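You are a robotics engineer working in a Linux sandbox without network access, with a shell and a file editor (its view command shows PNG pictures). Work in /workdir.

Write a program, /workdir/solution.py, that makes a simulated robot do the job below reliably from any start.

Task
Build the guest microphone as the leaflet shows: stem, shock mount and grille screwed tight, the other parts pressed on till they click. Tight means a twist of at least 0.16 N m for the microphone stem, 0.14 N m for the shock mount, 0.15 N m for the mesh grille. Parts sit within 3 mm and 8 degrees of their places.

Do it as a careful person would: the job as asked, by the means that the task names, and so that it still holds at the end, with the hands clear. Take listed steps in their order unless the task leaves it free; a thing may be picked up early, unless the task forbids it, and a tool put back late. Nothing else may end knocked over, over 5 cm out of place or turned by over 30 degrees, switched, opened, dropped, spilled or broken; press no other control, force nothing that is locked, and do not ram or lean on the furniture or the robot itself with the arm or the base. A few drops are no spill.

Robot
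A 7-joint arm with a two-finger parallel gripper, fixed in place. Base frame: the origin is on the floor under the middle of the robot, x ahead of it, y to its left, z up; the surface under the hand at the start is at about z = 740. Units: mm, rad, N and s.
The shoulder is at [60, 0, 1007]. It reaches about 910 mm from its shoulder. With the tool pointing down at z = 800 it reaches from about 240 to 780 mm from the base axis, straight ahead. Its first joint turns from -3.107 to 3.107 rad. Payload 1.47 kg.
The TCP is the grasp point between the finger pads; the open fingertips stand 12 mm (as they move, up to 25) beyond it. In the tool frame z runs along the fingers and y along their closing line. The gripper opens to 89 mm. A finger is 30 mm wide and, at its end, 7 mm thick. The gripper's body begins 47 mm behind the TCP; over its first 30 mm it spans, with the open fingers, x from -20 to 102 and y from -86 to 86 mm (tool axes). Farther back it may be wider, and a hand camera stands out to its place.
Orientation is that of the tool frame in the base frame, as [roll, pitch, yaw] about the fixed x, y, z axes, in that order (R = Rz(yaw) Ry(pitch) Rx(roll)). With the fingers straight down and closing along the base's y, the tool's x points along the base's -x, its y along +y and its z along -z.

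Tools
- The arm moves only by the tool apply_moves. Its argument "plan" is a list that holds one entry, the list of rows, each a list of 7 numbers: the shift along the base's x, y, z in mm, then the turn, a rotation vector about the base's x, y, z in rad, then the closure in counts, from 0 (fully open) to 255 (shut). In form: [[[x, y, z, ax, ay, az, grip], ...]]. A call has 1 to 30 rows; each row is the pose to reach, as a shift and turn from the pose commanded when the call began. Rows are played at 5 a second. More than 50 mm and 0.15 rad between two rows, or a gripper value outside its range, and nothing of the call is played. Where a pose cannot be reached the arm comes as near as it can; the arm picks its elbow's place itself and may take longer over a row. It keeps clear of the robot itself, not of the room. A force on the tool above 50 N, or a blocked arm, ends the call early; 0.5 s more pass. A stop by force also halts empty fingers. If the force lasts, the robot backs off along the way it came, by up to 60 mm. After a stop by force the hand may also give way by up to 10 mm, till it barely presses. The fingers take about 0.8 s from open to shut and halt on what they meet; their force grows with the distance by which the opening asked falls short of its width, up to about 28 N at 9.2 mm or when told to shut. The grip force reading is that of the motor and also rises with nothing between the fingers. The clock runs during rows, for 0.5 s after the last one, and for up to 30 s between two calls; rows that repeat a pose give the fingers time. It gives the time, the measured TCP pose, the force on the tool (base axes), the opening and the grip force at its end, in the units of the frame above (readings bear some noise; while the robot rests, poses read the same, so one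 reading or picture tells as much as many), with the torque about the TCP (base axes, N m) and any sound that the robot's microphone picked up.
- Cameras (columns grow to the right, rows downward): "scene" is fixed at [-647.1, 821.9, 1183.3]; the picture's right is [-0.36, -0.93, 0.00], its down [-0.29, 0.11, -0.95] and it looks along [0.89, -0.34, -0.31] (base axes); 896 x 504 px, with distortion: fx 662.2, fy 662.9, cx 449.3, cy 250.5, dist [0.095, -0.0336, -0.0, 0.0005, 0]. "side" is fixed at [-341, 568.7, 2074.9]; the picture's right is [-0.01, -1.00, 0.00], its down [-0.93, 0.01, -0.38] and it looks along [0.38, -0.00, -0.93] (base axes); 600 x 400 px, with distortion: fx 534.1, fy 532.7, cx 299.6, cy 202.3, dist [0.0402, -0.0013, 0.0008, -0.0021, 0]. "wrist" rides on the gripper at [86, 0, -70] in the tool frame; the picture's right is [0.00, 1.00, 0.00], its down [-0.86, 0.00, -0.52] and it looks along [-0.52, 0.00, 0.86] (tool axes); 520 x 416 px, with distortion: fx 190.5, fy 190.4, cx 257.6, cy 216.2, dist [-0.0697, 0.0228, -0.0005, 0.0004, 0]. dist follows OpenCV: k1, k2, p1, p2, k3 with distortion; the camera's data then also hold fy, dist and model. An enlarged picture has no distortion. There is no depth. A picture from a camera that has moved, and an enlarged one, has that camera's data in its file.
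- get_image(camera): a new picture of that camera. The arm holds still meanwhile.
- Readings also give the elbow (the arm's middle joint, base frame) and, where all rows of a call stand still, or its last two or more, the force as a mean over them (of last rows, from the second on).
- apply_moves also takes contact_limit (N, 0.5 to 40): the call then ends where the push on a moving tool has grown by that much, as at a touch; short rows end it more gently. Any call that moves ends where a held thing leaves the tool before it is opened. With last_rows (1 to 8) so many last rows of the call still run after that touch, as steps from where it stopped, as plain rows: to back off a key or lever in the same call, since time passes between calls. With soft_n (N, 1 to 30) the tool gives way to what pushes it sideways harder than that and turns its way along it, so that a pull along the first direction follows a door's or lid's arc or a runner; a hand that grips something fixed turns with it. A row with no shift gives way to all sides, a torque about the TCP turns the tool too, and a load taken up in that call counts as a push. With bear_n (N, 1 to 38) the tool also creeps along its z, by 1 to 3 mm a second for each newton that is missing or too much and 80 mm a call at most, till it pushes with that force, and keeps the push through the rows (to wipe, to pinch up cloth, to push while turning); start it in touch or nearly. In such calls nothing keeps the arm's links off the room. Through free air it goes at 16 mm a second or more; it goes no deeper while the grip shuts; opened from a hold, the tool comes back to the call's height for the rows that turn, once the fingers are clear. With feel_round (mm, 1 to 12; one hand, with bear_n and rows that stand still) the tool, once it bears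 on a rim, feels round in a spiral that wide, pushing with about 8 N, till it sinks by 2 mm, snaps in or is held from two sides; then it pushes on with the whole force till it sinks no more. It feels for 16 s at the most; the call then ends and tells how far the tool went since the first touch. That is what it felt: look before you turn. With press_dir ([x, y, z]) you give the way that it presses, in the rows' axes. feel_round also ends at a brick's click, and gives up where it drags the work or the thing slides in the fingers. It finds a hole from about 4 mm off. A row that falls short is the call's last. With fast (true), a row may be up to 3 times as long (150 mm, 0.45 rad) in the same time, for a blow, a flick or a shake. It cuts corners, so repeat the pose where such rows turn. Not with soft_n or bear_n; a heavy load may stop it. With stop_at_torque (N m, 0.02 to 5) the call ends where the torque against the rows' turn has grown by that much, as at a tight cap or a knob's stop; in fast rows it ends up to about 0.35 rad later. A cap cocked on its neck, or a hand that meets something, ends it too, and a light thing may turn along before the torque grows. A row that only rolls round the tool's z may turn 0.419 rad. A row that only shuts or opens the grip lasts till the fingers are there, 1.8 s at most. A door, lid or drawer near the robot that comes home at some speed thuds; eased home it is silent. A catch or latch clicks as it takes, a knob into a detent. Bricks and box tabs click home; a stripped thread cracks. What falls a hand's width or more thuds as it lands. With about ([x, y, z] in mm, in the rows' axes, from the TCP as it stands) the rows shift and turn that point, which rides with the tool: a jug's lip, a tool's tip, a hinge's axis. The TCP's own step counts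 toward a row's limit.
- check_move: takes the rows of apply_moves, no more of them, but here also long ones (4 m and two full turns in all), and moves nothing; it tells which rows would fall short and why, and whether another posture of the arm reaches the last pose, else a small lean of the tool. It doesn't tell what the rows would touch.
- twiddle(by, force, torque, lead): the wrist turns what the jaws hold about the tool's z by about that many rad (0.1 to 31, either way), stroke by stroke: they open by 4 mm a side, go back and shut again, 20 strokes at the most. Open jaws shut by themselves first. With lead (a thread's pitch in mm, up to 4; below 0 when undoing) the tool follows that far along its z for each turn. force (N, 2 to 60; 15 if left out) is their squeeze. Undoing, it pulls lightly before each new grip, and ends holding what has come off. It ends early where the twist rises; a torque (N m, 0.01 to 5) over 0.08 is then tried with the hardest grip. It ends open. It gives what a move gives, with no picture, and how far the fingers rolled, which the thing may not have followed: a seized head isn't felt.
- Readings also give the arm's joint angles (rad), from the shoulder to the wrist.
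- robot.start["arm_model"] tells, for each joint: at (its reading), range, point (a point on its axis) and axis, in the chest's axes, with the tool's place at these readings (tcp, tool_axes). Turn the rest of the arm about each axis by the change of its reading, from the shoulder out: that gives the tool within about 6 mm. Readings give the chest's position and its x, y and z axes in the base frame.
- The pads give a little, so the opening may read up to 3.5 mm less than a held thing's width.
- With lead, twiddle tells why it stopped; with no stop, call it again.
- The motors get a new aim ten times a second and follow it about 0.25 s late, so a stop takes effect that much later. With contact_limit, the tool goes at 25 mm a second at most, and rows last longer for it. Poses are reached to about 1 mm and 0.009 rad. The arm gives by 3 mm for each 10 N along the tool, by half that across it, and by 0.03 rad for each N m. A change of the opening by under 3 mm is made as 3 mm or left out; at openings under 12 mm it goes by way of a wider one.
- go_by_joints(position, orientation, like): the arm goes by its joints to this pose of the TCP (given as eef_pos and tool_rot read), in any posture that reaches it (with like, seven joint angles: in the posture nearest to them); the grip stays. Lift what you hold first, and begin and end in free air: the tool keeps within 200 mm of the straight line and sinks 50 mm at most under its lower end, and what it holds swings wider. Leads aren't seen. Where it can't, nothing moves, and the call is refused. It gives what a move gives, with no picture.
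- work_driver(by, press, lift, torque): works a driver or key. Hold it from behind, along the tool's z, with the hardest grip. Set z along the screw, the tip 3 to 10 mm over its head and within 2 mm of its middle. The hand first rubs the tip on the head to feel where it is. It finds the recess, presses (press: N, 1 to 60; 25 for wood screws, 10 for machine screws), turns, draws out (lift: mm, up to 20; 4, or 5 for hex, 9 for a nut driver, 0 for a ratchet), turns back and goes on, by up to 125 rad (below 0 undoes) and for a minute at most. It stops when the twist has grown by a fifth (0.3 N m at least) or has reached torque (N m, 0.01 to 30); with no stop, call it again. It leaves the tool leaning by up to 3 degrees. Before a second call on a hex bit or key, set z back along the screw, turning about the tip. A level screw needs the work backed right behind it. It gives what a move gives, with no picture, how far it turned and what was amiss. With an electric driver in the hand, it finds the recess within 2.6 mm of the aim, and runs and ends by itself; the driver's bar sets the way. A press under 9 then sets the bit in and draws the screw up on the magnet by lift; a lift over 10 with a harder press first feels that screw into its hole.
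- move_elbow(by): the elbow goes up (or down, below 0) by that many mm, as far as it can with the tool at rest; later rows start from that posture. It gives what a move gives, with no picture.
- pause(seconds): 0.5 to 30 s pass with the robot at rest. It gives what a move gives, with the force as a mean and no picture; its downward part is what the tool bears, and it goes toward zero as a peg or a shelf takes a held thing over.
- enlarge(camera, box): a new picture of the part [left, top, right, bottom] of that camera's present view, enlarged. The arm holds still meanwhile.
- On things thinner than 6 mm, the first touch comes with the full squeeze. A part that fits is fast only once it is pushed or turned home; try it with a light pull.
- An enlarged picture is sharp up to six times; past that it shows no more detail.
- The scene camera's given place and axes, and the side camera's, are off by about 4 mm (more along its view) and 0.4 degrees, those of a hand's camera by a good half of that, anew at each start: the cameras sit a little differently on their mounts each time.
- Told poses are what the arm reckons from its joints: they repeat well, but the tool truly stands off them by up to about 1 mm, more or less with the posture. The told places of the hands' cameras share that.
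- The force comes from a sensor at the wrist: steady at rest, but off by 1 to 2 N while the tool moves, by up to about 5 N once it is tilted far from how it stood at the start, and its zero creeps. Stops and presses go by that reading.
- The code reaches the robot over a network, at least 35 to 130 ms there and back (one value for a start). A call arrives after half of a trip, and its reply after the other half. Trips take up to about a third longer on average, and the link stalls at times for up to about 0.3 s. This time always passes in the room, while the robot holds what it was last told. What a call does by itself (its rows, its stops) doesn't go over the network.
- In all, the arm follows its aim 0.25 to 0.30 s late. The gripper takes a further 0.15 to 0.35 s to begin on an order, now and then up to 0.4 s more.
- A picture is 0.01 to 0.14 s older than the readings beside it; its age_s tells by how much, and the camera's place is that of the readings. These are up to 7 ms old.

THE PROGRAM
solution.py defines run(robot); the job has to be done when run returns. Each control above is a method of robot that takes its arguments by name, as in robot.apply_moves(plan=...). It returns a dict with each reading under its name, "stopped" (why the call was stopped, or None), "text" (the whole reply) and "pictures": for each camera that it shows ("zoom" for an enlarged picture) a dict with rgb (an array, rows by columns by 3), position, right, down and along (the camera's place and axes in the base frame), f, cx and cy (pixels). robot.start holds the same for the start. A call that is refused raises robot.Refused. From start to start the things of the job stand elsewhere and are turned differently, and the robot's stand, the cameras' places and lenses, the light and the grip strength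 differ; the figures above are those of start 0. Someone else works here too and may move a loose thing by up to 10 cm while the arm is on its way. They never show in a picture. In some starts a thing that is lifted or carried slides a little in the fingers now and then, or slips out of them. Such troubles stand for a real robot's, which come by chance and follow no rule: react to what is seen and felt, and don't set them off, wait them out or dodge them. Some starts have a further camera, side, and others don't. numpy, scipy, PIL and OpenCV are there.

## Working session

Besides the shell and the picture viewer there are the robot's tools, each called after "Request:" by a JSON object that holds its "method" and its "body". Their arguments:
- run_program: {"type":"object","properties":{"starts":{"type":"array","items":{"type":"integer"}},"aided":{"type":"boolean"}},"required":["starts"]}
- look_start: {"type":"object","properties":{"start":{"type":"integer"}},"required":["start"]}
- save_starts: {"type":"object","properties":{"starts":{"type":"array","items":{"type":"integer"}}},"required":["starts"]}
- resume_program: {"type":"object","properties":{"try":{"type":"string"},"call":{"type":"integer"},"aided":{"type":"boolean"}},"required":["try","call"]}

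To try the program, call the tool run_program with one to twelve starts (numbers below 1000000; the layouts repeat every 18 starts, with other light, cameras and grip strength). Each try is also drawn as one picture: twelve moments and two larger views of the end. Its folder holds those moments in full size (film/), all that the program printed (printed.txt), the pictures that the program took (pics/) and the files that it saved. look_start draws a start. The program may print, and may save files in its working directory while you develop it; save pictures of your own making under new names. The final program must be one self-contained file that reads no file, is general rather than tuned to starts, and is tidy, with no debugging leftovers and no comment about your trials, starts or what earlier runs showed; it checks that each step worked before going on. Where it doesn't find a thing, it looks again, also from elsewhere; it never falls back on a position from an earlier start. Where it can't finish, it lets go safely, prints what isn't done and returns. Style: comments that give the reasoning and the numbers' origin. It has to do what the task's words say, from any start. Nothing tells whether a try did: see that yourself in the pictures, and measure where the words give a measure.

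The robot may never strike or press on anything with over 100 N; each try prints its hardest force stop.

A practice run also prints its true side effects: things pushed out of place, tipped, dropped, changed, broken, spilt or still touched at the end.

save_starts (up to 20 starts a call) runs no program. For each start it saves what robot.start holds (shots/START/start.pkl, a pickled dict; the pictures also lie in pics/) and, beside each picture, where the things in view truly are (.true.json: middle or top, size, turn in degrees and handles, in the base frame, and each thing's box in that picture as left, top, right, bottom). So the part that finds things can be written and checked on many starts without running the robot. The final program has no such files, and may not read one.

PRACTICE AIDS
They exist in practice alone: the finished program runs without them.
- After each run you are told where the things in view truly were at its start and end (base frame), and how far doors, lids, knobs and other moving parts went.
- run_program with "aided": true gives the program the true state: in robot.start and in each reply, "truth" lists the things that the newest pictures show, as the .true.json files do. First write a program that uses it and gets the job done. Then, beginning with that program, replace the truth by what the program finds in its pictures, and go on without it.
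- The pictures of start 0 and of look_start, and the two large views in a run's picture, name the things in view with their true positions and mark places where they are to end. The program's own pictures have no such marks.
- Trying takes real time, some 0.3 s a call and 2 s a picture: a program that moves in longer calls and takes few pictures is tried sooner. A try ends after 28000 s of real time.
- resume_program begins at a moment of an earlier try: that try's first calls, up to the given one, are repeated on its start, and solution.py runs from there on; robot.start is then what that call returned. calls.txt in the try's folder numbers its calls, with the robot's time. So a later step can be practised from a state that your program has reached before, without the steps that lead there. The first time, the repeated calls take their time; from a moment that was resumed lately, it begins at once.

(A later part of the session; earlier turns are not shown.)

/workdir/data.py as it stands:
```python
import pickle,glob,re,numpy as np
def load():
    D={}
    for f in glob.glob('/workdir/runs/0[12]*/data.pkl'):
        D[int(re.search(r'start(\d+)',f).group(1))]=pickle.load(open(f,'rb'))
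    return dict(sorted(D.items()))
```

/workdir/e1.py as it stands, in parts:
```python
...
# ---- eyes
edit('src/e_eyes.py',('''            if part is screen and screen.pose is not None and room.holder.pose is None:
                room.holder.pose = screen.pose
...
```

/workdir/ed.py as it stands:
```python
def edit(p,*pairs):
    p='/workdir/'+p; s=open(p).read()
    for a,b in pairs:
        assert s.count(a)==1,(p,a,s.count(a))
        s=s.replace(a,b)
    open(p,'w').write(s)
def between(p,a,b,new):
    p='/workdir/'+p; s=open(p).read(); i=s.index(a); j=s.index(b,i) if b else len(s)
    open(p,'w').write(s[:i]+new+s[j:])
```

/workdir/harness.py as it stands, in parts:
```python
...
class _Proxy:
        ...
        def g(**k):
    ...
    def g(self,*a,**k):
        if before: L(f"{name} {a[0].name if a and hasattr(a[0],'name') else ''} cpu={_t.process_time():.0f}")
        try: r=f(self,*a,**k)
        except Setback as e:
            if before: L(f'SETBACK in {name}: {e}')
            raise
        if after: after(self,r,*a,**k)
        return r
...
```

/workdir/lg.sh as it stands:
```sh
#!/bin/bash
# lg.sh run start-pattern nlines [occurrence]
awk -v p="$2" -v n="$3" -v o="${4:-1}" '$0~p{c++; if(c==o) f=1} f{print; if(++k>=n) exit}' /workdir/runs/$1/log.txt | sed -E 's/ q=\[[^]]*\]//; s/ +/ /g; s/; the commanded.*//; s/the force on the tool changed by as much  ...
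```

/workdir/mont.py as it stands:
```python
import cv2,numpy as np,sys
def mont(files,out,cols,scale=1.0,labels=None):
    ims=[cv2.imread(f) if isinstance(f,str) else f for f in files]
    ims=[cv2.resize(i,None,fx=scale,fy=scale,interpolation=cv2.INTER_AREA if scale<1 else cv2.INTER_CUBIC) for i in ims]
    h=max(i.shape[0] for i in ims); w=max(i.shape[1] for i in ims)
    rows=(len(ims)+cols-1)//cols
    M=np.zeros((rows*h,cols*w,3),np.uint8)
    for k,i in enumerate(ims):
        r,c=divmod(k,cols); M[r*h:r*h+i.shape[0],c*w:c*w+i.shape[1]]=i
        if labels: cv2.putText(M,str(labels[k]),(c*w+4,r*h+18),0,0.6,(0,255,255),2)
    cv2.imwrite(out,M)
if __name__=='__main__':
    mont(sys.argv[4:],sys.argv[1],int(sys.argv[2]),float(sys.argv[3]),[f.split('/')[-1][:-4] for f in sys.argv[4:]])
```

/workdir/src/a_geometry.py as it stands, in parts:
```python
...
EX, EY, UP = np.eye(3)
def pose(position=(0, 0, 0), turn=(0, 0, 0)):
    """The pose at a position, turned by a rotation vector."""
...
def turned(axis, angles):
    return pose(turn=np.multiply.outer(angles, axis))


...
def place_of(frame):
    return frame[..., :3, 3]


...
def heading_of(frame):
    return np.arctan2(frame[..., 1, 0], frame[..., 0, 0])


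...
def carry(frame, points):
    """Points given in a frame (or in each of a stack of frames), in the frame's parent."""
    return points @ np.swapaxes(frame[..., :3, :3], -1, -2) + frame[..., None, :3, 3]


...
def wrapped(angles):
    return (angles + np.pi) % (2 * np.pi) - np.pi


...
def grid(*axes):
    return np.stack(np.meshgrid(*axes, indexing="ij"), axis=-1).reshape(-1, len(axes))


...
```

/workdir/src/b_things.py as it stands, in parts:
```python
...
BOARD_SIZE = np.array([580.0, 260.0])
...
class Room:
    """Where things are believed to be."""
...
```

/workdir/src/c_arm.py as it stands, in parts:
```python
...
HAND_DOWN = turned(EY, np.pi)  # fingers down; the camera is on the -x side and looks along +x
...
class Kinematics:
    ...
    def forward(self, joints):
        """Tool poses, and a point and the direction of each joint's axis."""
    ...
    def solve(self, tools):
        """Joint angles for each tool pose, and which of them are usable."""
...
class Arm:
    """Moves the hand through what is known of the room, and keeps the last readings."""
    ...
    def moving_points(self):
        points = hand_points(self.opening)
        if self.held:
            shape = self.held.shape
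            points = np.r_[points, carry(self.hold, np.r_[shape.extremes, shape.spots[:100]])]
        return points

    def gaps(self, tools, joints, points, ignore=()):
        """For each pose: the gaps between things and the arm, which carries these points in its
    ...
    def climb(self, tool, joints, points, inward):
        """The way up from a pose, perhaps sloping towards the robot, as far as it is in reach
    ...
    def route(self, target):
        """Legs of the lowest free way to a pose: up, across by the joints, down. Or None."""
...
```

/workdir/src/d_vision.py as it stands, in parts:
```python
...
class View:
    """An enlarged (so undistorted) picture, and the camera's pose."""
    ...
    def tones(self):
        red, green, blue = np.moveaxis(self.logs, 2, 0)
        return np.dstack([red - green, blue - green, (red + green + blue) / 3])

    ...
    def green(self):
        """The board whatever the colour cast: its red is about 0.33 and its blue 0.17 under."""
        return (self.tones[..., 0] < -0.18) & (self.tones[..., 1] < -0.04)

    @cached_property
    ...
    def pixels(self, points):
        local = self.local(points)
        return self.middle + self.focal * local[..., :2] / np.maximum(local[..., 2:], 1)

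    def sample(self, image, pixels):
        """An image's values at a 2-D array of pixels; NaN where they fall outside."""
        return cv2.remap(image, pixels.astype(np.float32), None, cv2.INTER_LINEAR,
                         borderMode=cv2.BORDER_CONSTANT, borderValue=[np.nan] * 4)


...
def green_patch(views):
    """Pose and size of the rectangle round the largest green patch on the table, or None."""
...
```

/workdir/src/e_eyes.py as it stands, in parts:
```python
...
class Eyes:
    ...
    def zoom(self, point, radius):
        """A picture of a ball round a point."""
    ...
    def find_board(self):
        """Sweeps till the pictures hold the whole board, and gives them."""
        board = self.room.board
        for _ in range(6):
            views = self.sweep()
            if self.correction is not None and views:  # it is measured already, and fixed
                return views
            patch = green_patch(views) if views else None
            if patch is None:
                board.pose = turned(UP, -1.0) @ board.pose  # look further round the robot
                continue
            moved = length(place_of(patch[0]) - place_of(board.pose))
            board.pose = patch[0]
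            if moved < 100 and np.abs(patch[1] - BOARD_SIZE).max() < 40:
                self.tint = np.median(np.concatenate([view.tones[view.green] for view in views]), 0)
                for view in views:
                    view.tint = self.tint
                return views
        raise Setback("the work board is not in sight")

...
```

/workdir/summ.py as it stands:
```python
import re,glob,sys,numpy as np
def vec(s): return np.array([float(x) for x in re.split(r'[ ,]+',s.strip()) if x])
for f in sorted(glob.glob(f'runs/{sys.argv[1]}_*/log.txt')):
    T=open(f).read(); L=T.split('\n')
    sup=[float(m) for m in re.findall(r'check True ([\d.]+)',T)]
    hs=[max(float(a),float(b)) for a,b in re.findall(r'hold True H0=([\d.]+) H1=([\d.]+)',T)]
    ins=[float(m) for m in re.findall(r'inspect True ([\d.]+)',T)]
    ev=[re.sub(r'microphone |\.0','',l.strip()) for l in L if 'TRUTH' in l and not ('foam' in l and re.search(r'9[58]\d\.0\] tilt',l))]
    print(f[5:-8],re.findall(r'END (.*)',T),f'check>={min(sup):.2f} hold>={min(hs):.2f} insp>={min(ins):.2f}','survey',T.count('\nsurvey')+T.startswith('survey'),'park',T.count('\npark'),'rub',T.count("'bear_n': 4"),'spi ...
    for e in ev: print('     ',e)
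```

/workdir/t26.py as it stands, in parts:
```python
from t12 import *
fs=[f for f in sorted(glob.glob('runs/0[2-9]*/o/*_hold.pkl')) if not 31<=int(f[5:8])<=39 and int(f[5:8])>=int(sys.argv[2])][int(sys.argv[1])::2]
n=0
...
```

```bash
cd /workdir; W=200 ./lg.sh 056_start93 "advance" 45; ls runs/056_start93/pics | wc -l; python mont.py v/a.jpg 3 0.7 runs/056_start93/pics/000_*.png $(ls runs/056_start93/pics/*zoom.png | head -6)
```

```text
advance stem cpu=1
survey cpu=1
 #2 t=1.1 n=1 [0] {'by': 80} -> [416.8, 199.5, 1041.4] w=88.7 F=[0.0, 0.1, 0.1] Mz=0.0 
 #3 t=6.1 n=22 [-41.99 72.49 13.44 0.17 -0.08 -2.38 0 ] -> [374.7, 272.3, 1054.2] w=88.7 F=[-0.8, -0.4, -0.3] Mz=0.02 
 #4 t=8.3 n=8 [-16.7 21.7 5.8 0.14 -0.05 -0.74 0 ] -> [357.9, 294.2, 1060.2] w=88.7 F=[-0.7, -0.5, -0.2] Mz=0.01 
 #8 t=10.4 n=6 [0.1 -170.2 -0.2 0 0 0 0 ] -> [358.3, 123.4, 1059.8] w=88.7 F=[-0.6, -0.6, -0.4] Mz=0.01 
 #12 t=12.7 n=7 [-0.3 0.6 0.2 0 -0.5 0 0 ] -> [358.0, 123.9, 1060.8] w=88.7 F=[-2.1, -1.2, 0.0] Mz=0.09 
 #16 t=14.9 n=7 [0 -169.9 -0.8 0 0.5 0.01 0 ] -> [358.0, -46.0, 1059.7] w=88.7 F=[-0.4, -0.6, -0.2] Mz=0.02 
 #20 t=17.4 n=7 [82.82 -96.4 0.3 -0.09 0.05 -0.51 0 ] -> [440.6, -142.6, 1059.8] w=88.7 F=[-0.5, -0.9, 0.0] Mz=0.03 
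 #24 t=19.4 n=6 [-142.83 -91.65 0.2 0 0 -0.01 0 ] -> [297.2, -233.7, 1060.2] w=88.7 F=[-0.1, -0.8, -0.2] Mz=0.02 
 #28 t=21.7 n=7 [0.57 -0.55 -0.2 -0.42 -0.27 0 0 ] -> [298.1, -234.2, 1060.0] w=88.7 F=[-1.7, -2.5, 0.1] Mz=0.26 
 #32 t=24.0 n=7 [-143.38 -91.9 0 0.42 0.27 0 0 ] -> [155.1, -326.3, 1059.6] w=88.7 F=[-0.4, -0.9, -0.2] Mz=0.02 
 #36 t=25.8 n=1 [0] {'by': 80} -> [155.2, -325.8, 1059.8] w=88.7 F=[-0.4, -0.9, -0.2] Mz=0.02 
 #37 t=30.2 n=19 [-36.85 -122.08 0.2 0.02 -0.22 -1.98 0 ] -> [117.9, -448.4, 1060.7] w=88.7 F=[0.1, -0.7, 0.0] Mz=-0.01 
 #41 t=32.3 n=6 [-154.13 71.27 -0.7 0 0 0 0 ] -> [-35.8, -376.7, 1059.4] w=88.7 F=[0.1, -0.7, 0.2] Mz=-0.02 
 #45 t=35.4 n=7 [-0.43 -0.43 0.6 -0.45 0.21 0 0 ] -> [-36.1, -377.6, 1060.3] w=88.7 F=[0.3, -1.4, 0.8] Mz=-0.07 
 #49 t=37.6 n=7 [-154.71 71.21 -0.3 0.45 -0.21 0 0 ] -> [-190.7, -306.5, 1060.3] w=88.7 F=[0.4, -0.6, 0.0] Mz=-0.02 
SETBACK in survey: the work board is not in sight
SETBACK in advance: the work board is not in sight
back_off cpu=49
 #52 t=68.6 n=1 [0 0 0 0 0 0 0.] -> [-190.8, -306.3, 1059.9] w=88.7 F=[0.2, -0.6, 0.1] Mz=-0.01 
 #53 t=71.0 n=3 [3.71 8.23 44.09 0 0 0 0 ] {'contact_limit': 10} -> [-186.8, -298.2, 1103.8] w=88.7 F=[0.1, -0.7, 0.0] Mz=-0.01 
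advance stem cpu=49
survey cpu=49
SETBACK in survey: the work board is not in sight
SETBACK in advance: the work board is not in sight
back_off cpu=144
 #54 t=101.8 n=1 [0 0 0 0 0 0 0.] -> [-187.0, -298.3, 1103.5] w=88.7 F=[0.2, -0.7, -0.1] Mz=-0.02 
 #55 t=104.2 n=3 [3.71 8.23 44.09 0 0 0 0 ] {'contact_limit': 10} -> [-183.2, -289.8, 1147.8] w=88.7 F=[0.1, -0.6, -0.1] Mz=-0.01 
advance stem cpu=144
survey cpu=144
SETBACK in survey: the work board is not in sight
SETBACK in advance: the work board is not in sight
back_off cpu=235
 #56 t=134.9 n=1 [0 0 0 0 0 0 0.] -> [-183.3, -289.9, 1147.7] w=88.7 F=[0.2, -0.6, 0.0] Mz=-0.01 
 #57 t=137.4 n=3 [3.71 8.23 44.09 0 0 0 0 ] {'contact_limit': 10} -> [-179.9, -281.7, 1192.3] w=88.7 F=[0.3, -0.6, 0.0] Mz=-0.02 
advance stem cpu=235
survey cpu=235
SETBACK in survey: the work board is not in sight
SETBACK in advance: the work board is not in sight
back_off cpu=333
 #58 t=168.4 n=1 [0 0 0 0 0 0 0.] -> [-179.9, -281.8, 1192.1] w=88.7 F=[0.3, -0.6, -0.1] Mz=-0.02 
 #59 t=170.8 n=3 [3.71 8.23 44.09 0 0 0 0 ] {'contact_limit': 10} -> [-175.6, -273.6, 1236.0] w=88.7 F=[0.4, -0.8, -0.2] Mz=-0.01 
advance stem cpu=333
survey cpu=333
54
```

View /workdir/v/a.jpg

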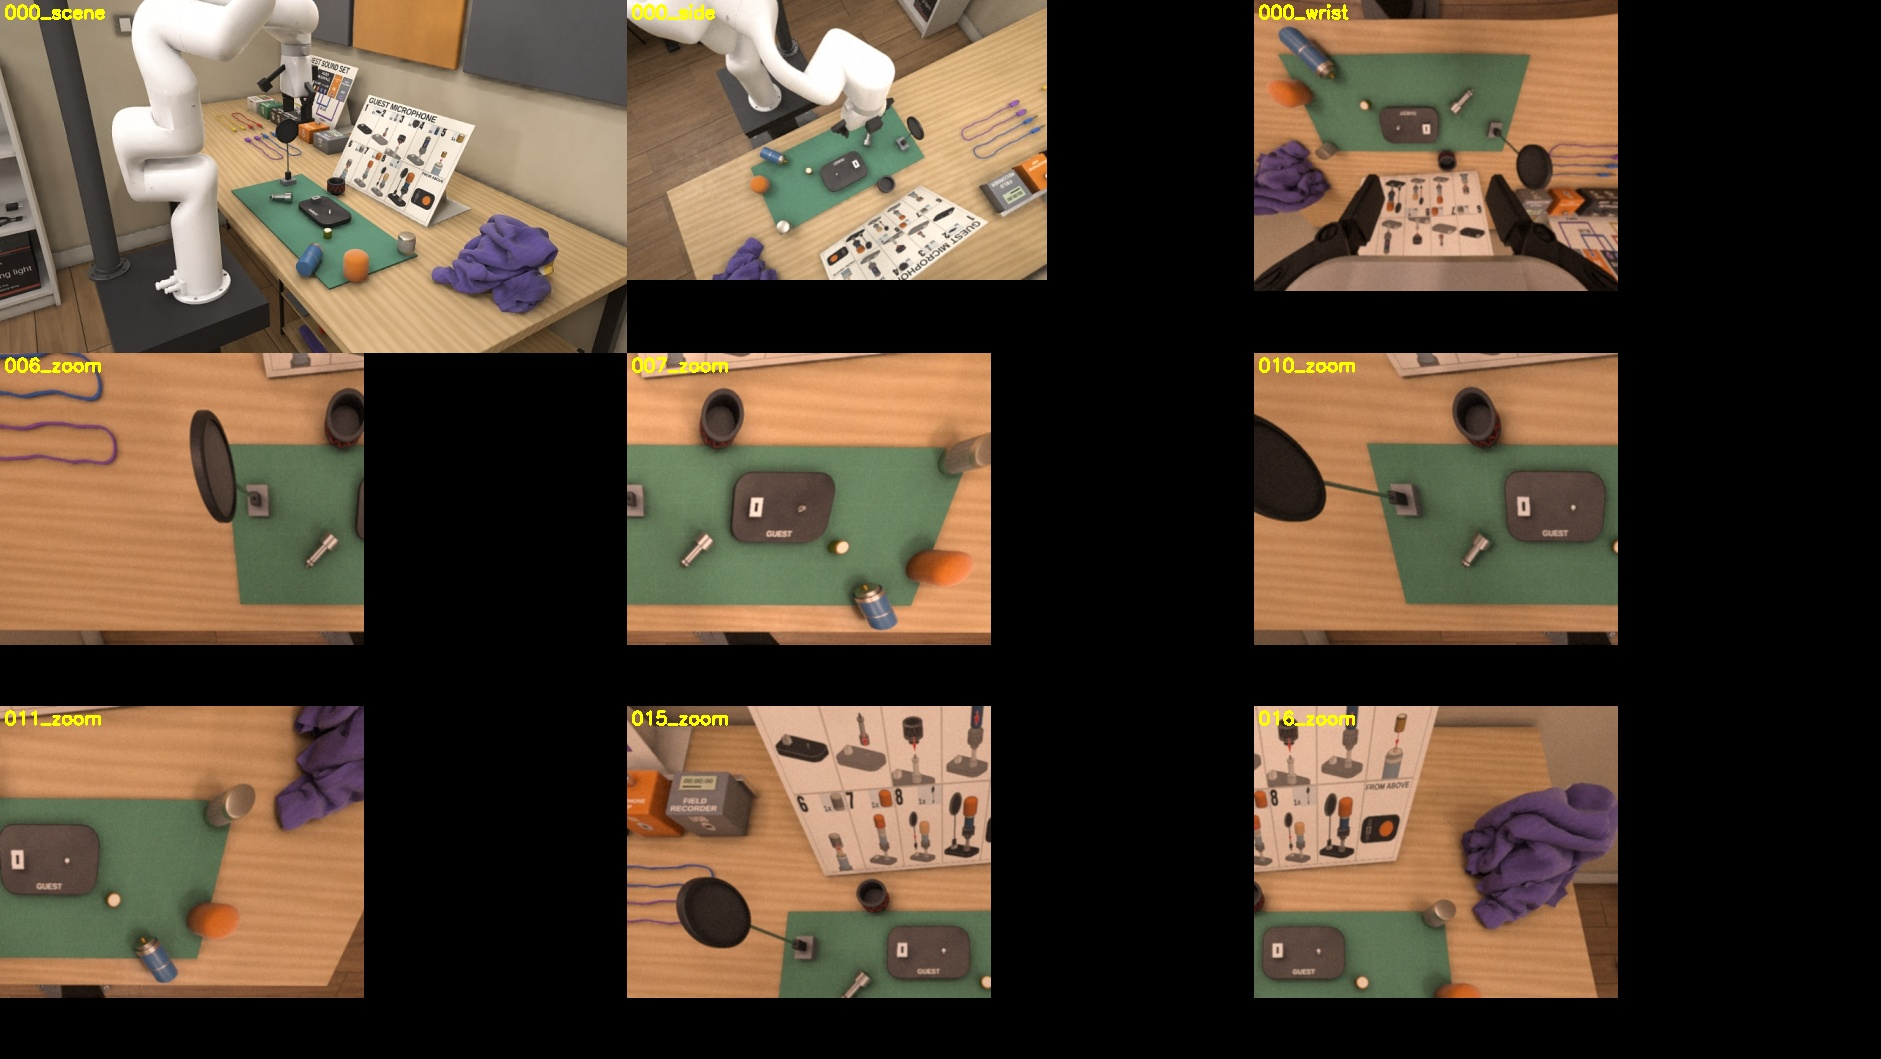

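```bash
cd /workdir; ls shots | tr '\n' ' '; cat dev.py; python - <<'EOF'
import cv2,numpy as np
im=cv2.imread('/workdir/runs/056_start93/pics/007_zoom.png')[:,:,::-1].astype(float)
for n,(y,x) in dict(board=(320,150),wood=(60,300),foot=(200,250)).items():
    l=np.log(im[y-8:y+8,x-8:x+8].mean((0,1))+20); print(n,im[y-8:y+8,x-8:x+8].mean((0,1)),l[0]-l[1],l[2]-l[1],l.mean())
EOF
```

```text
0 1 10 11 12 13 14 15 16 17 2 3 4 5 6 7 8 9 import glob,time,pickle
exec(''.join(open(f).read() for f in sorted(glob.glob('/workdir/'+__import__('os').environ.get('SRC','src')+'/[a-z]_*.py'))))
from data import load
from mont import mont
np.set_printoptions(precision=2,suppress=True,linewidth=170)
def draw(view,rgb,things,others=(),scale=1):
    im=cv2.resize((255*(rgb[:,:,::-1]/255)**0.75).astype(np.uint8),None,fx=scale,fy=scale,interpolation=cv2.INTER_CUBIC)
    for t in things:
        if t.pose is None: continue
        c=visible_edges(t,view,others)
        for u in (view.pixels(carry(t.pose,t.shape.edges[c]))+0.5)*scale-0.5:
            if np.abs(u).max()<5000: cv2.circle(im,tuple((u*8).round().astype(int)),6,(0,0,255),-1,cv2.LINE_AA,3)
    return im
SH={'microphone stem':STEM_SHAPE,'shock mount':MOUNT_SHAPE,'microphone body':BODY_SHAPE,'microphone capsule':CAPSULE_SHAPE,'mesh grille':GRILLE_SHAPE,'foam cover':FOAM_SHAPE,'pop screen':SCREEN_SHAPE,'microphone foot':FOOT_SHAPE}
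board [109.5859375  132.67578125  97.67578125] -0.16397232508844262 -0.2603833698614739 4.886864697858229
wood [234.8671875  164.16796875 108.546875  ] 0.3248943613097479 -0.35955459102529286 5.204294804929369
foot [82.49609375 64.65234375 56.38671875] 0.19127189236340225 -0.1027439530227161 4.46806210884633
```

Request:
{"method": "save_starts", "body": {"starts": [93,200,201,202,203,204,205,206,207,208,209,210,211,212,213,214,215,216,217,218]}}

```text
shots/93: start.pkl, pics/000_scene.true.json, pics/000_wrist.true.json, pics/000_side.true.json
shots/200: start.pkl, pics/000_scene.true.json, pics/000_wrist.true.json, pics/000_side.true.json
shots/201: start.pkl, pics/000_scene.true.json, pics/000_wrist.true.json, pics/000_side.true.json
shots/202: start.pkl, pics/000_scene.true.json, pics/000_wrist.true.json, pics/000_side.true.json
shots/203: start.pkl, pics/000_scene.true.json, pics/000_wrist.true.json, pics/000_side.true.json
shots/204: start.pkl, pics/000_scene.true.json, pics/000_wrist.true.json, pics/000_side.true.json
shots/205: start.pkl, pics/000_scene.true.json, pics/000_wrist.true.json, pics/000_side.true.json
shots/206: start.pkl, pics/000_scene.true.json, pics/000_wrist.true.json, pics/000_side.true.json
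shots/207: start.pkl, pics/000_scene.true.json, pics/000_wrist.true.json, pics/000_side.true.json
shots/208: start.pkl, pics/000_scene.true.json, pics/000_wrist.true.json, pics/000_side.true.json
shots/209: start.pkl, pics/000_scene.true.json, pics/000_wrist.true.json, pics/000_side.true.json
shots/210: start.pkl, pics/000_scene.true.json, pics/000_wrist.true.json, pics/000_side.true.json
shots/211: start.pkl, pics/000_scene.true.json, pics/000_wrist.true.json, pics/000_side.true.json
shots/212: start.pkl, pics/000_scene.true.json, pics/000_wrist.true.json, pics/000_side.true.json
shots/213: start.pkl, pics/000_scene.true.json, pics/000_wrist.true.json, pics/000_side.true.json
shots/214: start.pkl, pics/000_scene.true.json, pics/000_wrist.true.json, pics/000_side.true.json
shots/215: start.pkl, pics/000_scene.true.json, pics/000_wrist.true.json, pics/000_side.true.json
shots/216: start.pkl, pics/000_scene.true.json, pics/000_wrist.true.json, pics/000_side.true.json
shots/217: start.pkl, pics/000_scene.true.json, pics/000_wrist.true.json, pics/000_side.true.json
shots/218: start.pkl, pics/000_scene.true.json, pics/000_wrist.true.json, pics/000_side.true.json
```

Request:
{"method": "save_starts", "body": {"starts": [219,220,221,222,223,224,225,226,227,228,229,230,231,232,233,234,235,236,237,238]}}

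```text
shots/219: start.pkl, pics/000_scene.true.json, pics/000_wrist.true.json, pics/000_side.true.json
shots/220: start.pkl, pics/000_scene.true.json, pics/000_wrist.true.json, pics/000_side.true.json
shots/221: start.pkl, pics/000_scene.true.json, pics/000_wrist.true.json, pics/000_side.true.json
shots/222: start.pkl, pics/000_scene.true.json, pics/000_wrist.true.json, pics/000_side.true.json
shots/223: start.pkl, pics/000_scene.true.json, pics/000_wrist.true.json, pics/000_side.true.json
shots/224: start.pkl, pics/000_scene.true.json, pics/000_wrist.true.json, pics/000_side.true.json
shots/225: start.pkl, pics/000_scene.true.json, pics/000_wrist.true.json, pics/000_side.true.json
shots/226: start.pkl, pics/000_scene.true.json, pics/000_wrist.true.json, pics/000_side.true.json
shots/227: start.pkl, pics/000_scene.true.json, pics/000_wrist.true.json, pics/000_side.true.json
shots/228: start.pkl, pics/000_scene.true.json, pics/000_wrist.true.json, pics/000_side.true.json
shots/229: start.pkl, pics/000_scene.true.json, pics/000_wrist.true.json, pics/000_side.true.json
shots/230: start.pkl, pics/000_scene.true.json, pics/000_wrist.true.json, pics/000_side.true.json
shots/231: start.pkl, pics/000_scene.true.json, pics/000_wrist.true.json, pics/000_side.true.json
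shots/232: start.pkl, pics/000_scene.true.json, pics/000_wrist.true.json, pics/000_side.true.json
shots/233: start.pkl, pics/000_scene.true.json, pics/000_wrist.true.json, pics/000_side.true.json
shots/234: start.pkl, pics/000_scene.true.json, pics/000_wrist.true.json, pics/000_side.true.json
shots/235: start.pkl, pics/000_scene.true.json, pics/000_wrist.true.json, pics/000_side.true.json
shots/236: start.pkl, pics/000_scene.true.json, pics/000_wrist.true.json, pics/000_side.true.json
shots/237: start.pkl, pics/000_scene.true.json, pics/000_wrist.true.json, pics/000_side.true.json
shots/238: start.pkl, pics/000_scene.true.json, pics/000_wrist.true.json, pics/000_side.true.json
```

Request:
{"method": "save_starts", "body": {"starts": [239,240,241,242,243,244,245,246,247,248,249,250,251,252,253,254,255,256,257,258]}}

```text
shots/239: start.pkl, pics/000_scene.true.json, pics/000_wrist.true.json, pics/000_side.true.json
shots/240: start.pkl, pics/000_scene.true.json, pics/000_wrist.true.json, pics/000_side.true.json
shots/241: start.pkl, pics/000_scene.true.json, pics/000_wrist.true.json, pics/000_side.true.json
shots/242: start.pkl, pics/000_scene.true.json, pics/000_wrist.true.json, pics/000_side.true.json
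shots/243: start.pkl, pics/000_scene.true.json, pics/000_wrist.true.json, pics/000_side.true.json
shots/244: start.pkl, pics/000_scene.true.json, pics/000_wrist.true.json, pics/000_side.true.json
shots/245: start.pkl, pics/000_scene.true.json, pics/000_wrist.true.json, pics/000_side.true.json
shots/246: start.pkl, pics/000_scene.true.json, pics/000_wrist.true.json, pics/000_side.true.json
shots/247: start.pkl, pics/000_scene.true.json, pics/000_wrist.true.json, pics/000_side.true.json
shots/248: start.pkl, pics/000_scene.true.json, pics/000_wrist.true.json, pics/000_side.true.json
shots/249: start.pkl, pics/000_scene.true.json, pics/000_wrist.true.json, pics/000_side.true.json
shots/250: start.pkl, pics/000_scene.true.json, pics/000_wrist.true.json, pics/000_side.true.json
shots/251: start.pkl, pics/000_scene.true.json, pics/000_wrist.true.json, pics/000_side.true.json
shots/252: start.pkl, pics/000_scene.true.json, pics/000_wrist.true.json, pics/000_side.true.json
shots/253: start.pkl, pics/000_scene.true.json, pics/000_wrist.true.json, pics/000_side.true.json
shots/254: start.pkl, pics/000_scene.true.json, pics/000_wrist.true.json, pics/000_side.true.json
shots/255: start.pkl, pics/000_scene.true.json, pics/000_wrist.true.json, pics/000_side.true.json
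shots/256: start.pkl, pics/000_scene.true.json, pics/000_wrist.true.json, pics/000_side.true.json
shots/257: start.pkl, pics/000_scene.true.json, pics/000_wrist.true.json, pics/000_side.true.json
shots/258: start.pkl, pics/000_scene.true.json, pics/000_wrist.true.json, pics/000_side.true.json
```

```bash
cd /workdir; cat data.py | head -30; python - <<'EOF'
import json,pickle
t=json.load(open('/workdir/shots/93/pics/000_wrist.true.json')); print(str(t)[:600])
s=pickle.load(open('/workdir/shots/93/start.pkl','rb')); print(s.keys(), s['pictures']['wrist'].keys())
EOF
```

```text
import pickle,glob,re,numpy as np
def load():
    D={}
    for f in glob.glob('/workdir/runs/0[12]*/data.pkl'):
        D[int(re.search(r'start(\d+)',f).group(1))]=pickle.load(open(f,'rb'))
    return dict(sorted(D.items()))
{'time_s': 0.0, 'things': [{'name': 'microphone stem', 'centre': [396.0, 270.0, 759.0], 'size': [30.0, 30.0, 70.0], 'yaw': 80.0, 'tilt': 96, 'foot_top_z': [739.0, 780.0], 'box': [278, 126, 314, 165]}, {'name': 'shock mount', 'centre': [576.0, 239.0, 762.0], 'size': [58.0, 58.0, 44.0], 'yaw': 143.0, 'tilt': 0, 'foot_top_z': [740.0, 784.0], 'box': [262, 215, 290, 245]}, {'name': 'microphone body', 'centre': [305.0, -65.0, 767.0], 'size': [42.0, 42.0, 95.0], 'yaw': 132.0, 'tilt': 90, 'foot_top_z': [742.0, 791.0], 'box': [34, 37, 120, 114]}, {'name': 'microphone capsule', 'centre': [406.0, 21.0, 7
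dict_keys(['stopped', 'text', 'time_s', 'eef_pos', 'tool_rot', 'force', 'moment', 'gripper_width', 'gripper_force', 'joint angles', 'elbow', 'chest position', 'chest axes', 'pictures', 'arm_model']) dict_keys(['position', 'right', 'down', 'along', 'f', 'cx', 'cy', 'fy', 'dist', 'model', 'age_s', 'rgb'])
```

```bash
cd /workdir; cat > t27.py <<'EOF'
from dev import *
import json,os
rows=[]
boards={}
starts=sorted(int(d) for d in os.listdir('shots'))
for s in starts:
    for c in ('scene','wrist','side'):
        f=f'shots/{s}/pics/000_{c}.true.json'
        if os.path.exists(f):
            for t in json.load(open(f))['things']:
                if 'board' in t['name']: boards[s%18]=pose((*t['centre'][:2],740),UP*np.radians(t['yaw']))
print(len(boards))
for s in starts:
    if s%18 not in boards: continue
    st=pickle.load(open(f'shots/{s}/start.pkl','rb')); B=boards[s%18]
    for c,p in st['pictures'].items():
        v=View(p)
        def tone(pts):
            px=v.pixels(carry(B,pts)); t=v.sample(v.tones,px[None])[0]; t=t[np.isfinite(t[:,0])]
            return np.median(t,0) if len(t)>20 else np.full(3,np.nan)
        b=tone(grid(np.arange(-250,251,10),np.arange(-100,101,10),[6]))
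        w=tone(grid(np.arange(-250,251,10),np.arange(-160,-140,5),[0]))
        rows.append((s,c,b,w))
for c in ('wrist','scene','side'):
    R=np.array([[s,*b,*w] for s,cc,b,w in rows if cc==c and b[0]<0.0])
    print(c,len(R)); print(' mean',np.nanmean(R[:,1:],0),'\n sd',np.nanstd(R[:,1:],0),'\n min',np.nanmin(R[:,1:],0),'\n max',np.nanmax(R[:,1:],0))
    if c=='wrist':
        for k in (1,2,3):
            o=np.argsort(R[:,k]); print(k,[(int(r[0]),round(r[k],2)) for r in R[np.r_[o[:4],o[-4:]]]])
        d=R[:,4:]-R[:,1:4]; print('wood-board',np.nanpercentile(d,[5,50,95],axis=0))
EOF
python t27.py 2>&1 | sed 's/np.float64//g'
```

```text
18
wrist 78
 mean [-0.31 -0.18  4.67  0.16 -0.28  5.03] 
 sd [0.03 0.04 0.12 0.03 0.04 0.12] 
 min [-0.38 -0.26  4.37  0.1  -0.36  4.71] 
 max [-0.16 -0.09  4.95  0.32 -0.19  5.28]
1 [(226, (-0.38)), (240, (-0.38)), (9, (-0.36)), (252, (-0.36)), (213, (-0.25)), (231, (-0.25)), (227, (-0.22)), (93, (-0.16))]
2 [(231, (-0.26)), (93, (-0.26)), (5, (-0.25)), (248, (-0.23)), (219, (-0.12)), (203, (-0.12)), (8, (-0.1)), (252, (-0.09))]
3 [(8, (4.37)), (242, (4.43)), (4, (4.46)), (248, (4.46)), (204, (4.88)), (2, (4.9)), (226, (4.9)), (201, (4.95))]
wood-board [[ 0.46 -0.11  0.31]
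 [ 0.47 -0.1   0.35]
 [ 0.48 -0.09  0.44]]
scene 78
 mean [-0.31 -0.17  4.68  0.16 -0.29  5.01] 
 sd [0.03 0.03 0.12 0.03 0.03 0.12] 
 min [-0.38 -0.24  4.43  0.09 -0.35  4.73] 
 max [-0.23 -0.1   5.02  0.22 -0.22  5.32]
side 77
 mean [-0.31 -0.17  4.68  0.15 -0.26  5.04] 
 sd [0.04 0.04 0.1  0.03 0.05 0.1 ] 
 min [-0.37 -0.25  4.51  0.03 -0.35  4.86] 
 max [-0.06 -0.07  4.93  0.23 -0.05  5.35]
```

```bash
cd /workdir; grep "#49 \|#53 " runs/056_start93/log.txt | cut -c1-220; cat > t28.py <<'EOF'
from dev import *
st=pickle.load(open('shots/93/start.pkl','rb'))
class R:
    start=st
    class Refused(Exception): pass
room=Room(); arm=Arm(R,room)
import re
l=[l for l in open('runs/056_start93/log.txt') if '#49 ' in l][0]
q=np.array([float(x) for x in re.search(r'q=\[(.*?)\]',l)[1].split()])
arm.joints=q; arm.tool=arm.kinematics.forward(q[None])[0][0]; print(place_of(arm.tool))
room.board.pose=pose((425,130,740),UP*-np.pi/2)
hand = turned(EX, 0.2) @ turned(UP, - np.pi / 2) @ HAND_DOWN
tgt=room.board.pose@pose((0,-60,320))@hand
print(arm.kinematics.solve(tgt[None]))
t0=time.time(); legs=arm.route(tgt); print(legs and [len(l) for l in legs],time.time()-t0)
pts=arm.moving_points()
a=arm.climb(arm.tool,arm.joints,pts,0); print(len(a[0]),a[1][0])
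b=arm.climb(tgt,arm.kinematics.solve(tgt[None])[0][0],pts,0); print(len(b[0]),b[1][0])
mid=np.linspace(a[1][0],b[1][0],12); ac=arm.kinematics.forward(mid)[0]; g,h=arm.gaps(ac,mid,pts); print(place_of(ac),g.min(1),h)
EOF
python t28.py
```

```text
  #49 t=37.6 n=7 [-154.71   71.21   -0.3     0.45   -0.21   -0.      0.  ]  -> [-190.7, -306.5, 1060.3] w=88.7 F=[0.4, -0.6, 0.0] Mz=-0.02 q=[-0.43 -1.47 -0.8   2.13 -1.16  1.98  1.2 ]  
  #53 t=71.0 n=3 [ 3.71  8.23 44.09  0.    0.    0.    0.  ] {'contact_limit': 10} -> [-186.8, -298.2, 1103.8] w=88.7 F=[0.1, -0.7, 0.0] Mz=-0.01 q=[-0.42 -1.38 -0.74  2.03 -1.08  2.02  1.19]  
[-190.7  -306.53 1061.18]
(array([[ 0.46, -0.66,  0.  ,  2.4 , -0.09,  1.22,  0.49]]), array([ True]))
None 0.392484188079834
31 [ 0.64 -1.97  0.    2.12 -1.9   3.04  1.25]
34 [ 0.46 -0.66  0.    2.4  -0.09  1.22  0.49]
[[-190.7  -306.52 1061.19]
 [-148.99 -319.59 1124.63]
 [ -91.04 -315.79 1180.95]
 [ -21.75 -295.22 1223.23]
 [  52.51 -259.72 1247.11]
 [ 125.17 -212.32 1251.38]
 [ 190.63 -156.61 1237.81]
 [ 245.25  -96.2  1210.49]
 [ 287.89  -34.46 1174.64]
 [ 319.85   25.61 1135.36]
 [ 344.23   81.3  1096.5 ]
 [ 364.99  130.   1059.97]] [236.89 194.89 131.21  63.87   8.48 -25.81 -31.9  -13.53  32.8   80.8  125.15 164.09] [141.2  176.15 211.54 246.86 281.61 315.31 347.47 377.64 395.33 360.3  327.91 299.09]
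```

```bash
cd /workdir; python - <<'EOF'
from ed import *
edit('src/d_vision.py',
('''        """The board whatever the colour cast: its red is about 0.33 and its blue 0.17 under."""
        return (self.tones[..., 0] < -0.18) & (self.tones[..., 1] < -0.04)
''','''        """The board in a wide picture, whatever the colour cast. Wood fills much of that; the
        board's red lies 0.47 under the wood's, and that of grey things only 0.15."""
        red, blue = self.tones[..., 0], self.tones[..., 1]
        return (red < np.nanpercentile(red, 80) - 0.31) & (blue < np.nanmedian(blue) + 0.2)
'''))
edit('src/e_eyes.py',
('''        board = self.room.board
        for _ in range(6):
''','''        board, expected = self.room.board, self.room.board.pose
        for aside in (-0.6, 0.6, -1.2, 0.3, -0.3, 0):
'''),
('''                board.pose = turned(UP, -1.0) @ board.pose  # look further round the robot
''','''                board.pose = turned(UP, aside) @ expected  # look further round the robot
'''))
EOF
cat > t29.py <<'EOF'
from dev import *
import json,os
boards={}
starts=sorted(int(d) for d in os.listdir('shots'))
for s in starts:
    for c in ('scene','wrist','side'):
        f=f'shots/{s}/pics/000_{c}.true.json'
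        if os.path.exists(f):
            for t in json.load(open(f))['things']:
                if 'board' in t['name']: boards[s%18]=pose((*t['centre'][:2],740),UP*np.radians(t['yaw']))
def rep(s,views):
    p=green_patch(views)
    if p is None: return np.full(5,999.)
    B=boards[s%18]; return np.r_[(place_of(p[0])-place_of(B))[:2],np.degrees(wrapped(heading_of(p[0])-heading_of(B))),p[1]-BOARD_SIZE]
E=np.array([rep(s,[View(p) for p in pickle.load(open(f'shots/{s}/start.pkl','rb'))['pictures'].values()]) for s in starts])
print('start pictures',np.percentile(np.abs(E),[50,90,100],axis=0)); print([(s,e) for s,e in zip(starts,E) if np.abs(e).max()>80])
out=[]
for d in sorted(glob.glob('runs/0[2-9]*')):
    fs=sorted(glob.glob(d+'/pics/*zoom.png'))[:8]
    if len(fs)<8 or not os.path.exists(d+'/log.txt'): continue
    s=int(d.split('start')[1]); views=[]
    for f in fs:
        j=json.load(open(f[:-4]+'.json')); j['rgb']=cv2.imread(f)[:,:,::-1]; views.append(View(j))
    e=rep(s,views); t=np.median(np.concatenate([v.tones[v.green] for v in views]),0)
    t0=np.median(np.concatenate([v.tones[(v.tones[...,0]<-0.18)&(v.tones[...,1]<-0.04)] for v in views]),0)
    out.append(np.r_[e,t-t0])
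    if np.abs(e).max()>25 or np.abs(t-t0).max()>0.01: print(d,e,t,t0)
print(len(out),np.percentile(np.abs(out),[50,90,100],axis=0))
EOF
python t29.py; SRC=src_bak7 python t29.py
```

```text
start pictures [[ 4.    3.4   0.    8.31  5.87]
 [ 9.   10.    0.3  19.63 14.36]
 [16.   15.    0.6  30.94 22.84]]
[]
runs/056_start93 [ 5.  6. -0.  4.  0.] [-0.16 -0.26  4.73] [-0.18 -0.27  4.76]
63 [[ 1.    2.    0.    3.    2.61  0.    0.    0.  ]
 [ 3.93  4.    0.    8.    5.44  0.    0.    0.  ]
 [ 5.    7.    0.34 12.    8.    0.02  0.01  0.02]]
start pictures [[ 4.    3.96  0.    8.31  5.68]
 [ 9.2  11.    0.37 19.63 12.76]
 [18.   15.67  0.64 31.76 16.97]]
[]
runs/056_start93 [999. 999. 999. 999. 999.] [-0.18 -0.27  4.76] [-0.18 -0.27  4.76]
63 [[  1.     2.     0.     3.     4.     0.     0.     0.  ]
 [  3.97   4.     0.     8.     5.44   0.     0.     0.  ]
 [999.   999.   999.   999.   999.     0.     0.     0.  ]]
```

```bash
cd /workdir; python summ.py 056 2>&1 | cut -c1-230; cat > ev.sh <<'EOF'
#!/bin/bash
# ev.sh run before after
grep -n -B${2:-6} -A${3:-2} "SETBACK in \(pick\|insert\|screw\|press\|park\|inspect\|survey\)" /workdir/runs/$1/log.txt | grep -v "SETBACK in advance" | sed -E 's/ q=\[[^]]*\]//; s/ +/ /g; s/; the commanded.*//; s/the force on the tool changed by as much as was asked/TOUCH/; s/\[ /[/g; s/\. / /g; s/-0 /0 /g; s/microphone //g; s/contact_limit/cl/' | cut -c1-${W:-190}
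EOF
chmod +x ev.sh; for s in 87 88 90; do echo == $s; ./ev.sh 056_start$s 7 1; done
```

```text
056_start87 ['calls=462 real=838 cpu=79'] check>=0.43 hold>=0.55 insp>=1.06 survey 1 park 1 rub 1 spiral 0 cramped 0 false 8 thud 0 slants ['90', '65', '0', '78', '0', '0', '0', '0']
056_start88 ['calls=475 real=948 cpu=95'] check>=0.00 hold>=0.53 insp>=0.83 survey 2 park 0 rub 2 spiral 2 cramped 0 false 9 thud 0 slants ['65', '0', '0', '90', '0', '0', '0', '10']
      TRUTH shock mount [124, 456, 768] -> [124, 524, 768] tilt 0 at #136
056_start89 ['calls=602 real=1124 cpu=197'] check>=0.34 hold>=0.49 insp>=0.93 survey 5 park 1 rub 2 spiral 0 cramped 0 false 16 thud 0 slants ['65', '20', '65', '65', '0', '0', '0', '0', '20']
      TRUTH body [175, 436, 767] -> [206, 449, 767] tilt 90 at #211
      TRUTH body [401, 330, 797] -> [416, 325, 793] tilt 0 at #299
056_start90 ['calls=424 real=860 cpu=76'] check>=0.45 hold>=0.50 insp>=1.10 survey 1 park 0 rub 1 spiral 1 cramped 0 false 7 thud 0 slants ['65', '0', '65', '0', '0', '0', '30']
056_start91 ['calls=427 real=804 cpu=77'] check>=0.43 hold>=0.61 insp>=1.10 survey 1 park 0 rub 2 spiral 1 cramped 0 false 7 thud 0 slants ['65', '30', '65', '0', '0', '0', '20']
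056_start92 ['calls=460 real=892 cpu=99'] check>=0.44 hold>=0.64 insp>=1.00 survey 2 park 0 rub 1 spiral 0 cramped 0 false 9 thud 0 slants ['65', '0', '65', '0', '0', '0', '30']
Traceback (most recent call last):
  File "/workdir/summ.py", line 9, in <module>
    print(f[5:-8],re.findall(r'END (.*)',T),f'check>={min(sup):.2f} hold>={min(hs):.2f} insp>={min(ins):.2f}','survey',T.count('\nsurvey')+T.startswith('survey'),'park',T.count('\npark'),'rub',T.count("'bear_n': 4"),'spiral',T.cou
                                                      ~~~^^^^^
ValueError: min() iterable argument is empty
== 87
404- approach slant=0 lean=0 hold=[0 0 51.23]
405- check True 0.65 pic 377 foam cover c=[470 380.3 773.9] tilt=0.3 err=[1 0.3 -1.1] true tilt=0
406- #378 t=601.4 n=3 [-0.75 -0.61 -9.58 0 -0.01 0 42.98] -> [469.9, 380.4, 856.9] w=74.4 F=[0.1, 0.2, 0.3] Mz=0.0 
407- #379 t=604.2 n=3 [0.28 -0.02 -54.38 0 0 0 42.98] {'cl': 3.5} -> [470.0, 380.7, 802.3] w=74.4 F=[0.0, 0.1, 0.2] Mz=0.0 
408- #380 t=605.5 n=3 [0.15 -0.33 -5.78 0 0 0 42.98] {'cl': 3.5} -> [470.7, 380.0, 796.5] w=74.4 F=[-0.2, -0.1, -0.2] Mz=-0.01 
409- #381 t=607.9 n=1 [0 0 0 0 0 0 111.74] -> [470.8, 380.0, 797.0] w=59.5 F=[0.0, -0.1, 0.1] Mz=0.0 stopped in row 1: the held thing left the tool
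410- #382 t=609.4 n=4 [0 0 6 0 0 0 111.74] {'cl': 6} -> [470.7, 379.8, 803.2] w=50.8 F=[0.0, -0.1, 1.0] Mz=-0.01 stopped in row 4: the held thing left the tool
411:SETBACK in pick: the pads no longer feel it
--
434- #397 t=625.9 n=1 [0 0 0 0 0 0 60.17] -> [292.6, 432.6, 1025.1] w=67.9 F=[0.0, -0.2, 0.1] Mz=0.0 
435- #398 t=627.3 n=4 [0.13 -4.76 69.84 0 0 0 60.17] -> [293.4, 427.1, 1094.9] w=67.9 F=[0.0, 0.1, -0.1] Mz=-0.01 
436- inserted over_seat=2.0
437-press foam cover cpu=71
438- #399 t=629.2 n=1 [0 0 0 0 0 0 255.] -> [293.3, 427.3, 1094.9] w=0.0 F=[0.1, 0.2, -0.1] Mz=0.0 
439- #401 t=630.7 n=3 [0.1 7.86 -16.14 -0.07 0 0.02 255 ] -> [293.1, 435.2, 1077.9] w=0.0 F=[0.8, 0.4, 0.3] Mz=-0.01 
440- check False 0.19 pic 402 foam cover c=[293.4 435.2 955.1] tilt=0.0 err=[1.4 4.2 -25.9] true tilt=8
441:SETBACK in press: it is not to be seen on its place
== 88
143- #132 t=237.8 n=1 [0 0 0 0 0 0 42.98] -> [162.9, 377.1, 878.6] w=73.7 F=[0.2, -0.1, -0.1] Mz=-0.01 
144- #134 t=239.7 n=4 [-38.77 79.43 -28.51 0 0 0.22 42.98] -> [124.1, 457.5, 849.0] w=73.7 F=[0.0, -0.3, -0.1] Mz=0.0 
145- approach slant=0 lean=0 hold=[0 0 33.23]
146- check True 0.75 pic 135 shock mount c=[124 456.1 768.9] tilt=0.1 err=[0 0.1 0.9] true tilt=0
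147- TRUTH shock mount [124.0, 456.0, 768.0] -> [124.0, 524.0, 768.0] tilt 0 at #136
148- #136 t=241.2 n=3 [-0.04 -1.24 -8.9 0.01 0 0 42.98] -> [123.4, 455.4, 840.8] w=73.7 F=[-0.2, -0.1, 0.0] Mz=-0.01 
149- #137 t=243.5 n=3 [0.62 0.74 -54.7 0 0 0 42.98] {'cl': 3.5} -> [123.6, 456.3, 807.7] w=73.7 F=[-0.4, 0.0, -0.3] Mz=0.0 stopped in row 3: TOUCH
150:SETBACK in pick: the fingers touched something on the way down
== 90
381- #352 t=582.7 n=3 [-0.02 0.09 -6.15 0 0 0 42.98] {'cl': 3.5} -> [267.6, 306.7, 796.5] w=74.4 F=[-0.5, -0.1, 0.3] Mz=-0.01 
382- #353 t=584.8 n=1 [0 0 0 0 0 0 111.74] -> [267.9, 306.9, 796.9] w=49.6 F=[-0.7, -0.2, 1.1] Mz=-0.01 
383- #354 t=586.2 n=4 [0 0 6 0 0 0 111.74] {'cl': 6} -> [268.4, 307.0, 802.0] w=49.6 F=[-0.3, -0.1, 0.2] Mz=-0.01 
384- #355 t=588.3 n=2 [-0.5 -0.1 34.9 0 0 0 111.74] {'cl': 8} -> [267.8, 306.8, 837.5] w=49.6 F=[-0.3, -0.1, 0.3] Mz=-0.01 
385- hold True H0=0.68 H1=0.71 pic 356 moved [0.05 0.16 0.05 -0.01 -0.01 0 ] foam cover c=[267.9 306.5 814.4] tilt=0.3 err=[-0.1 -0.5 -1.6] true tilt=0 tool err [-0.4 0.2 1.6]
386-insert foam cover cpu=68
387- #358 t=591.6 n=13 [-83.06 232.35 227.24 0.01 0 0.41 111.74] -> [213.3, 503.3, 1044.2] w=50.0 F=[-0.4, 0.0, 0.6] Mz=-0.02 stopped in row 11: the held thing left the tool
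388:SETBACK in insert: the pads no longer feel it
```

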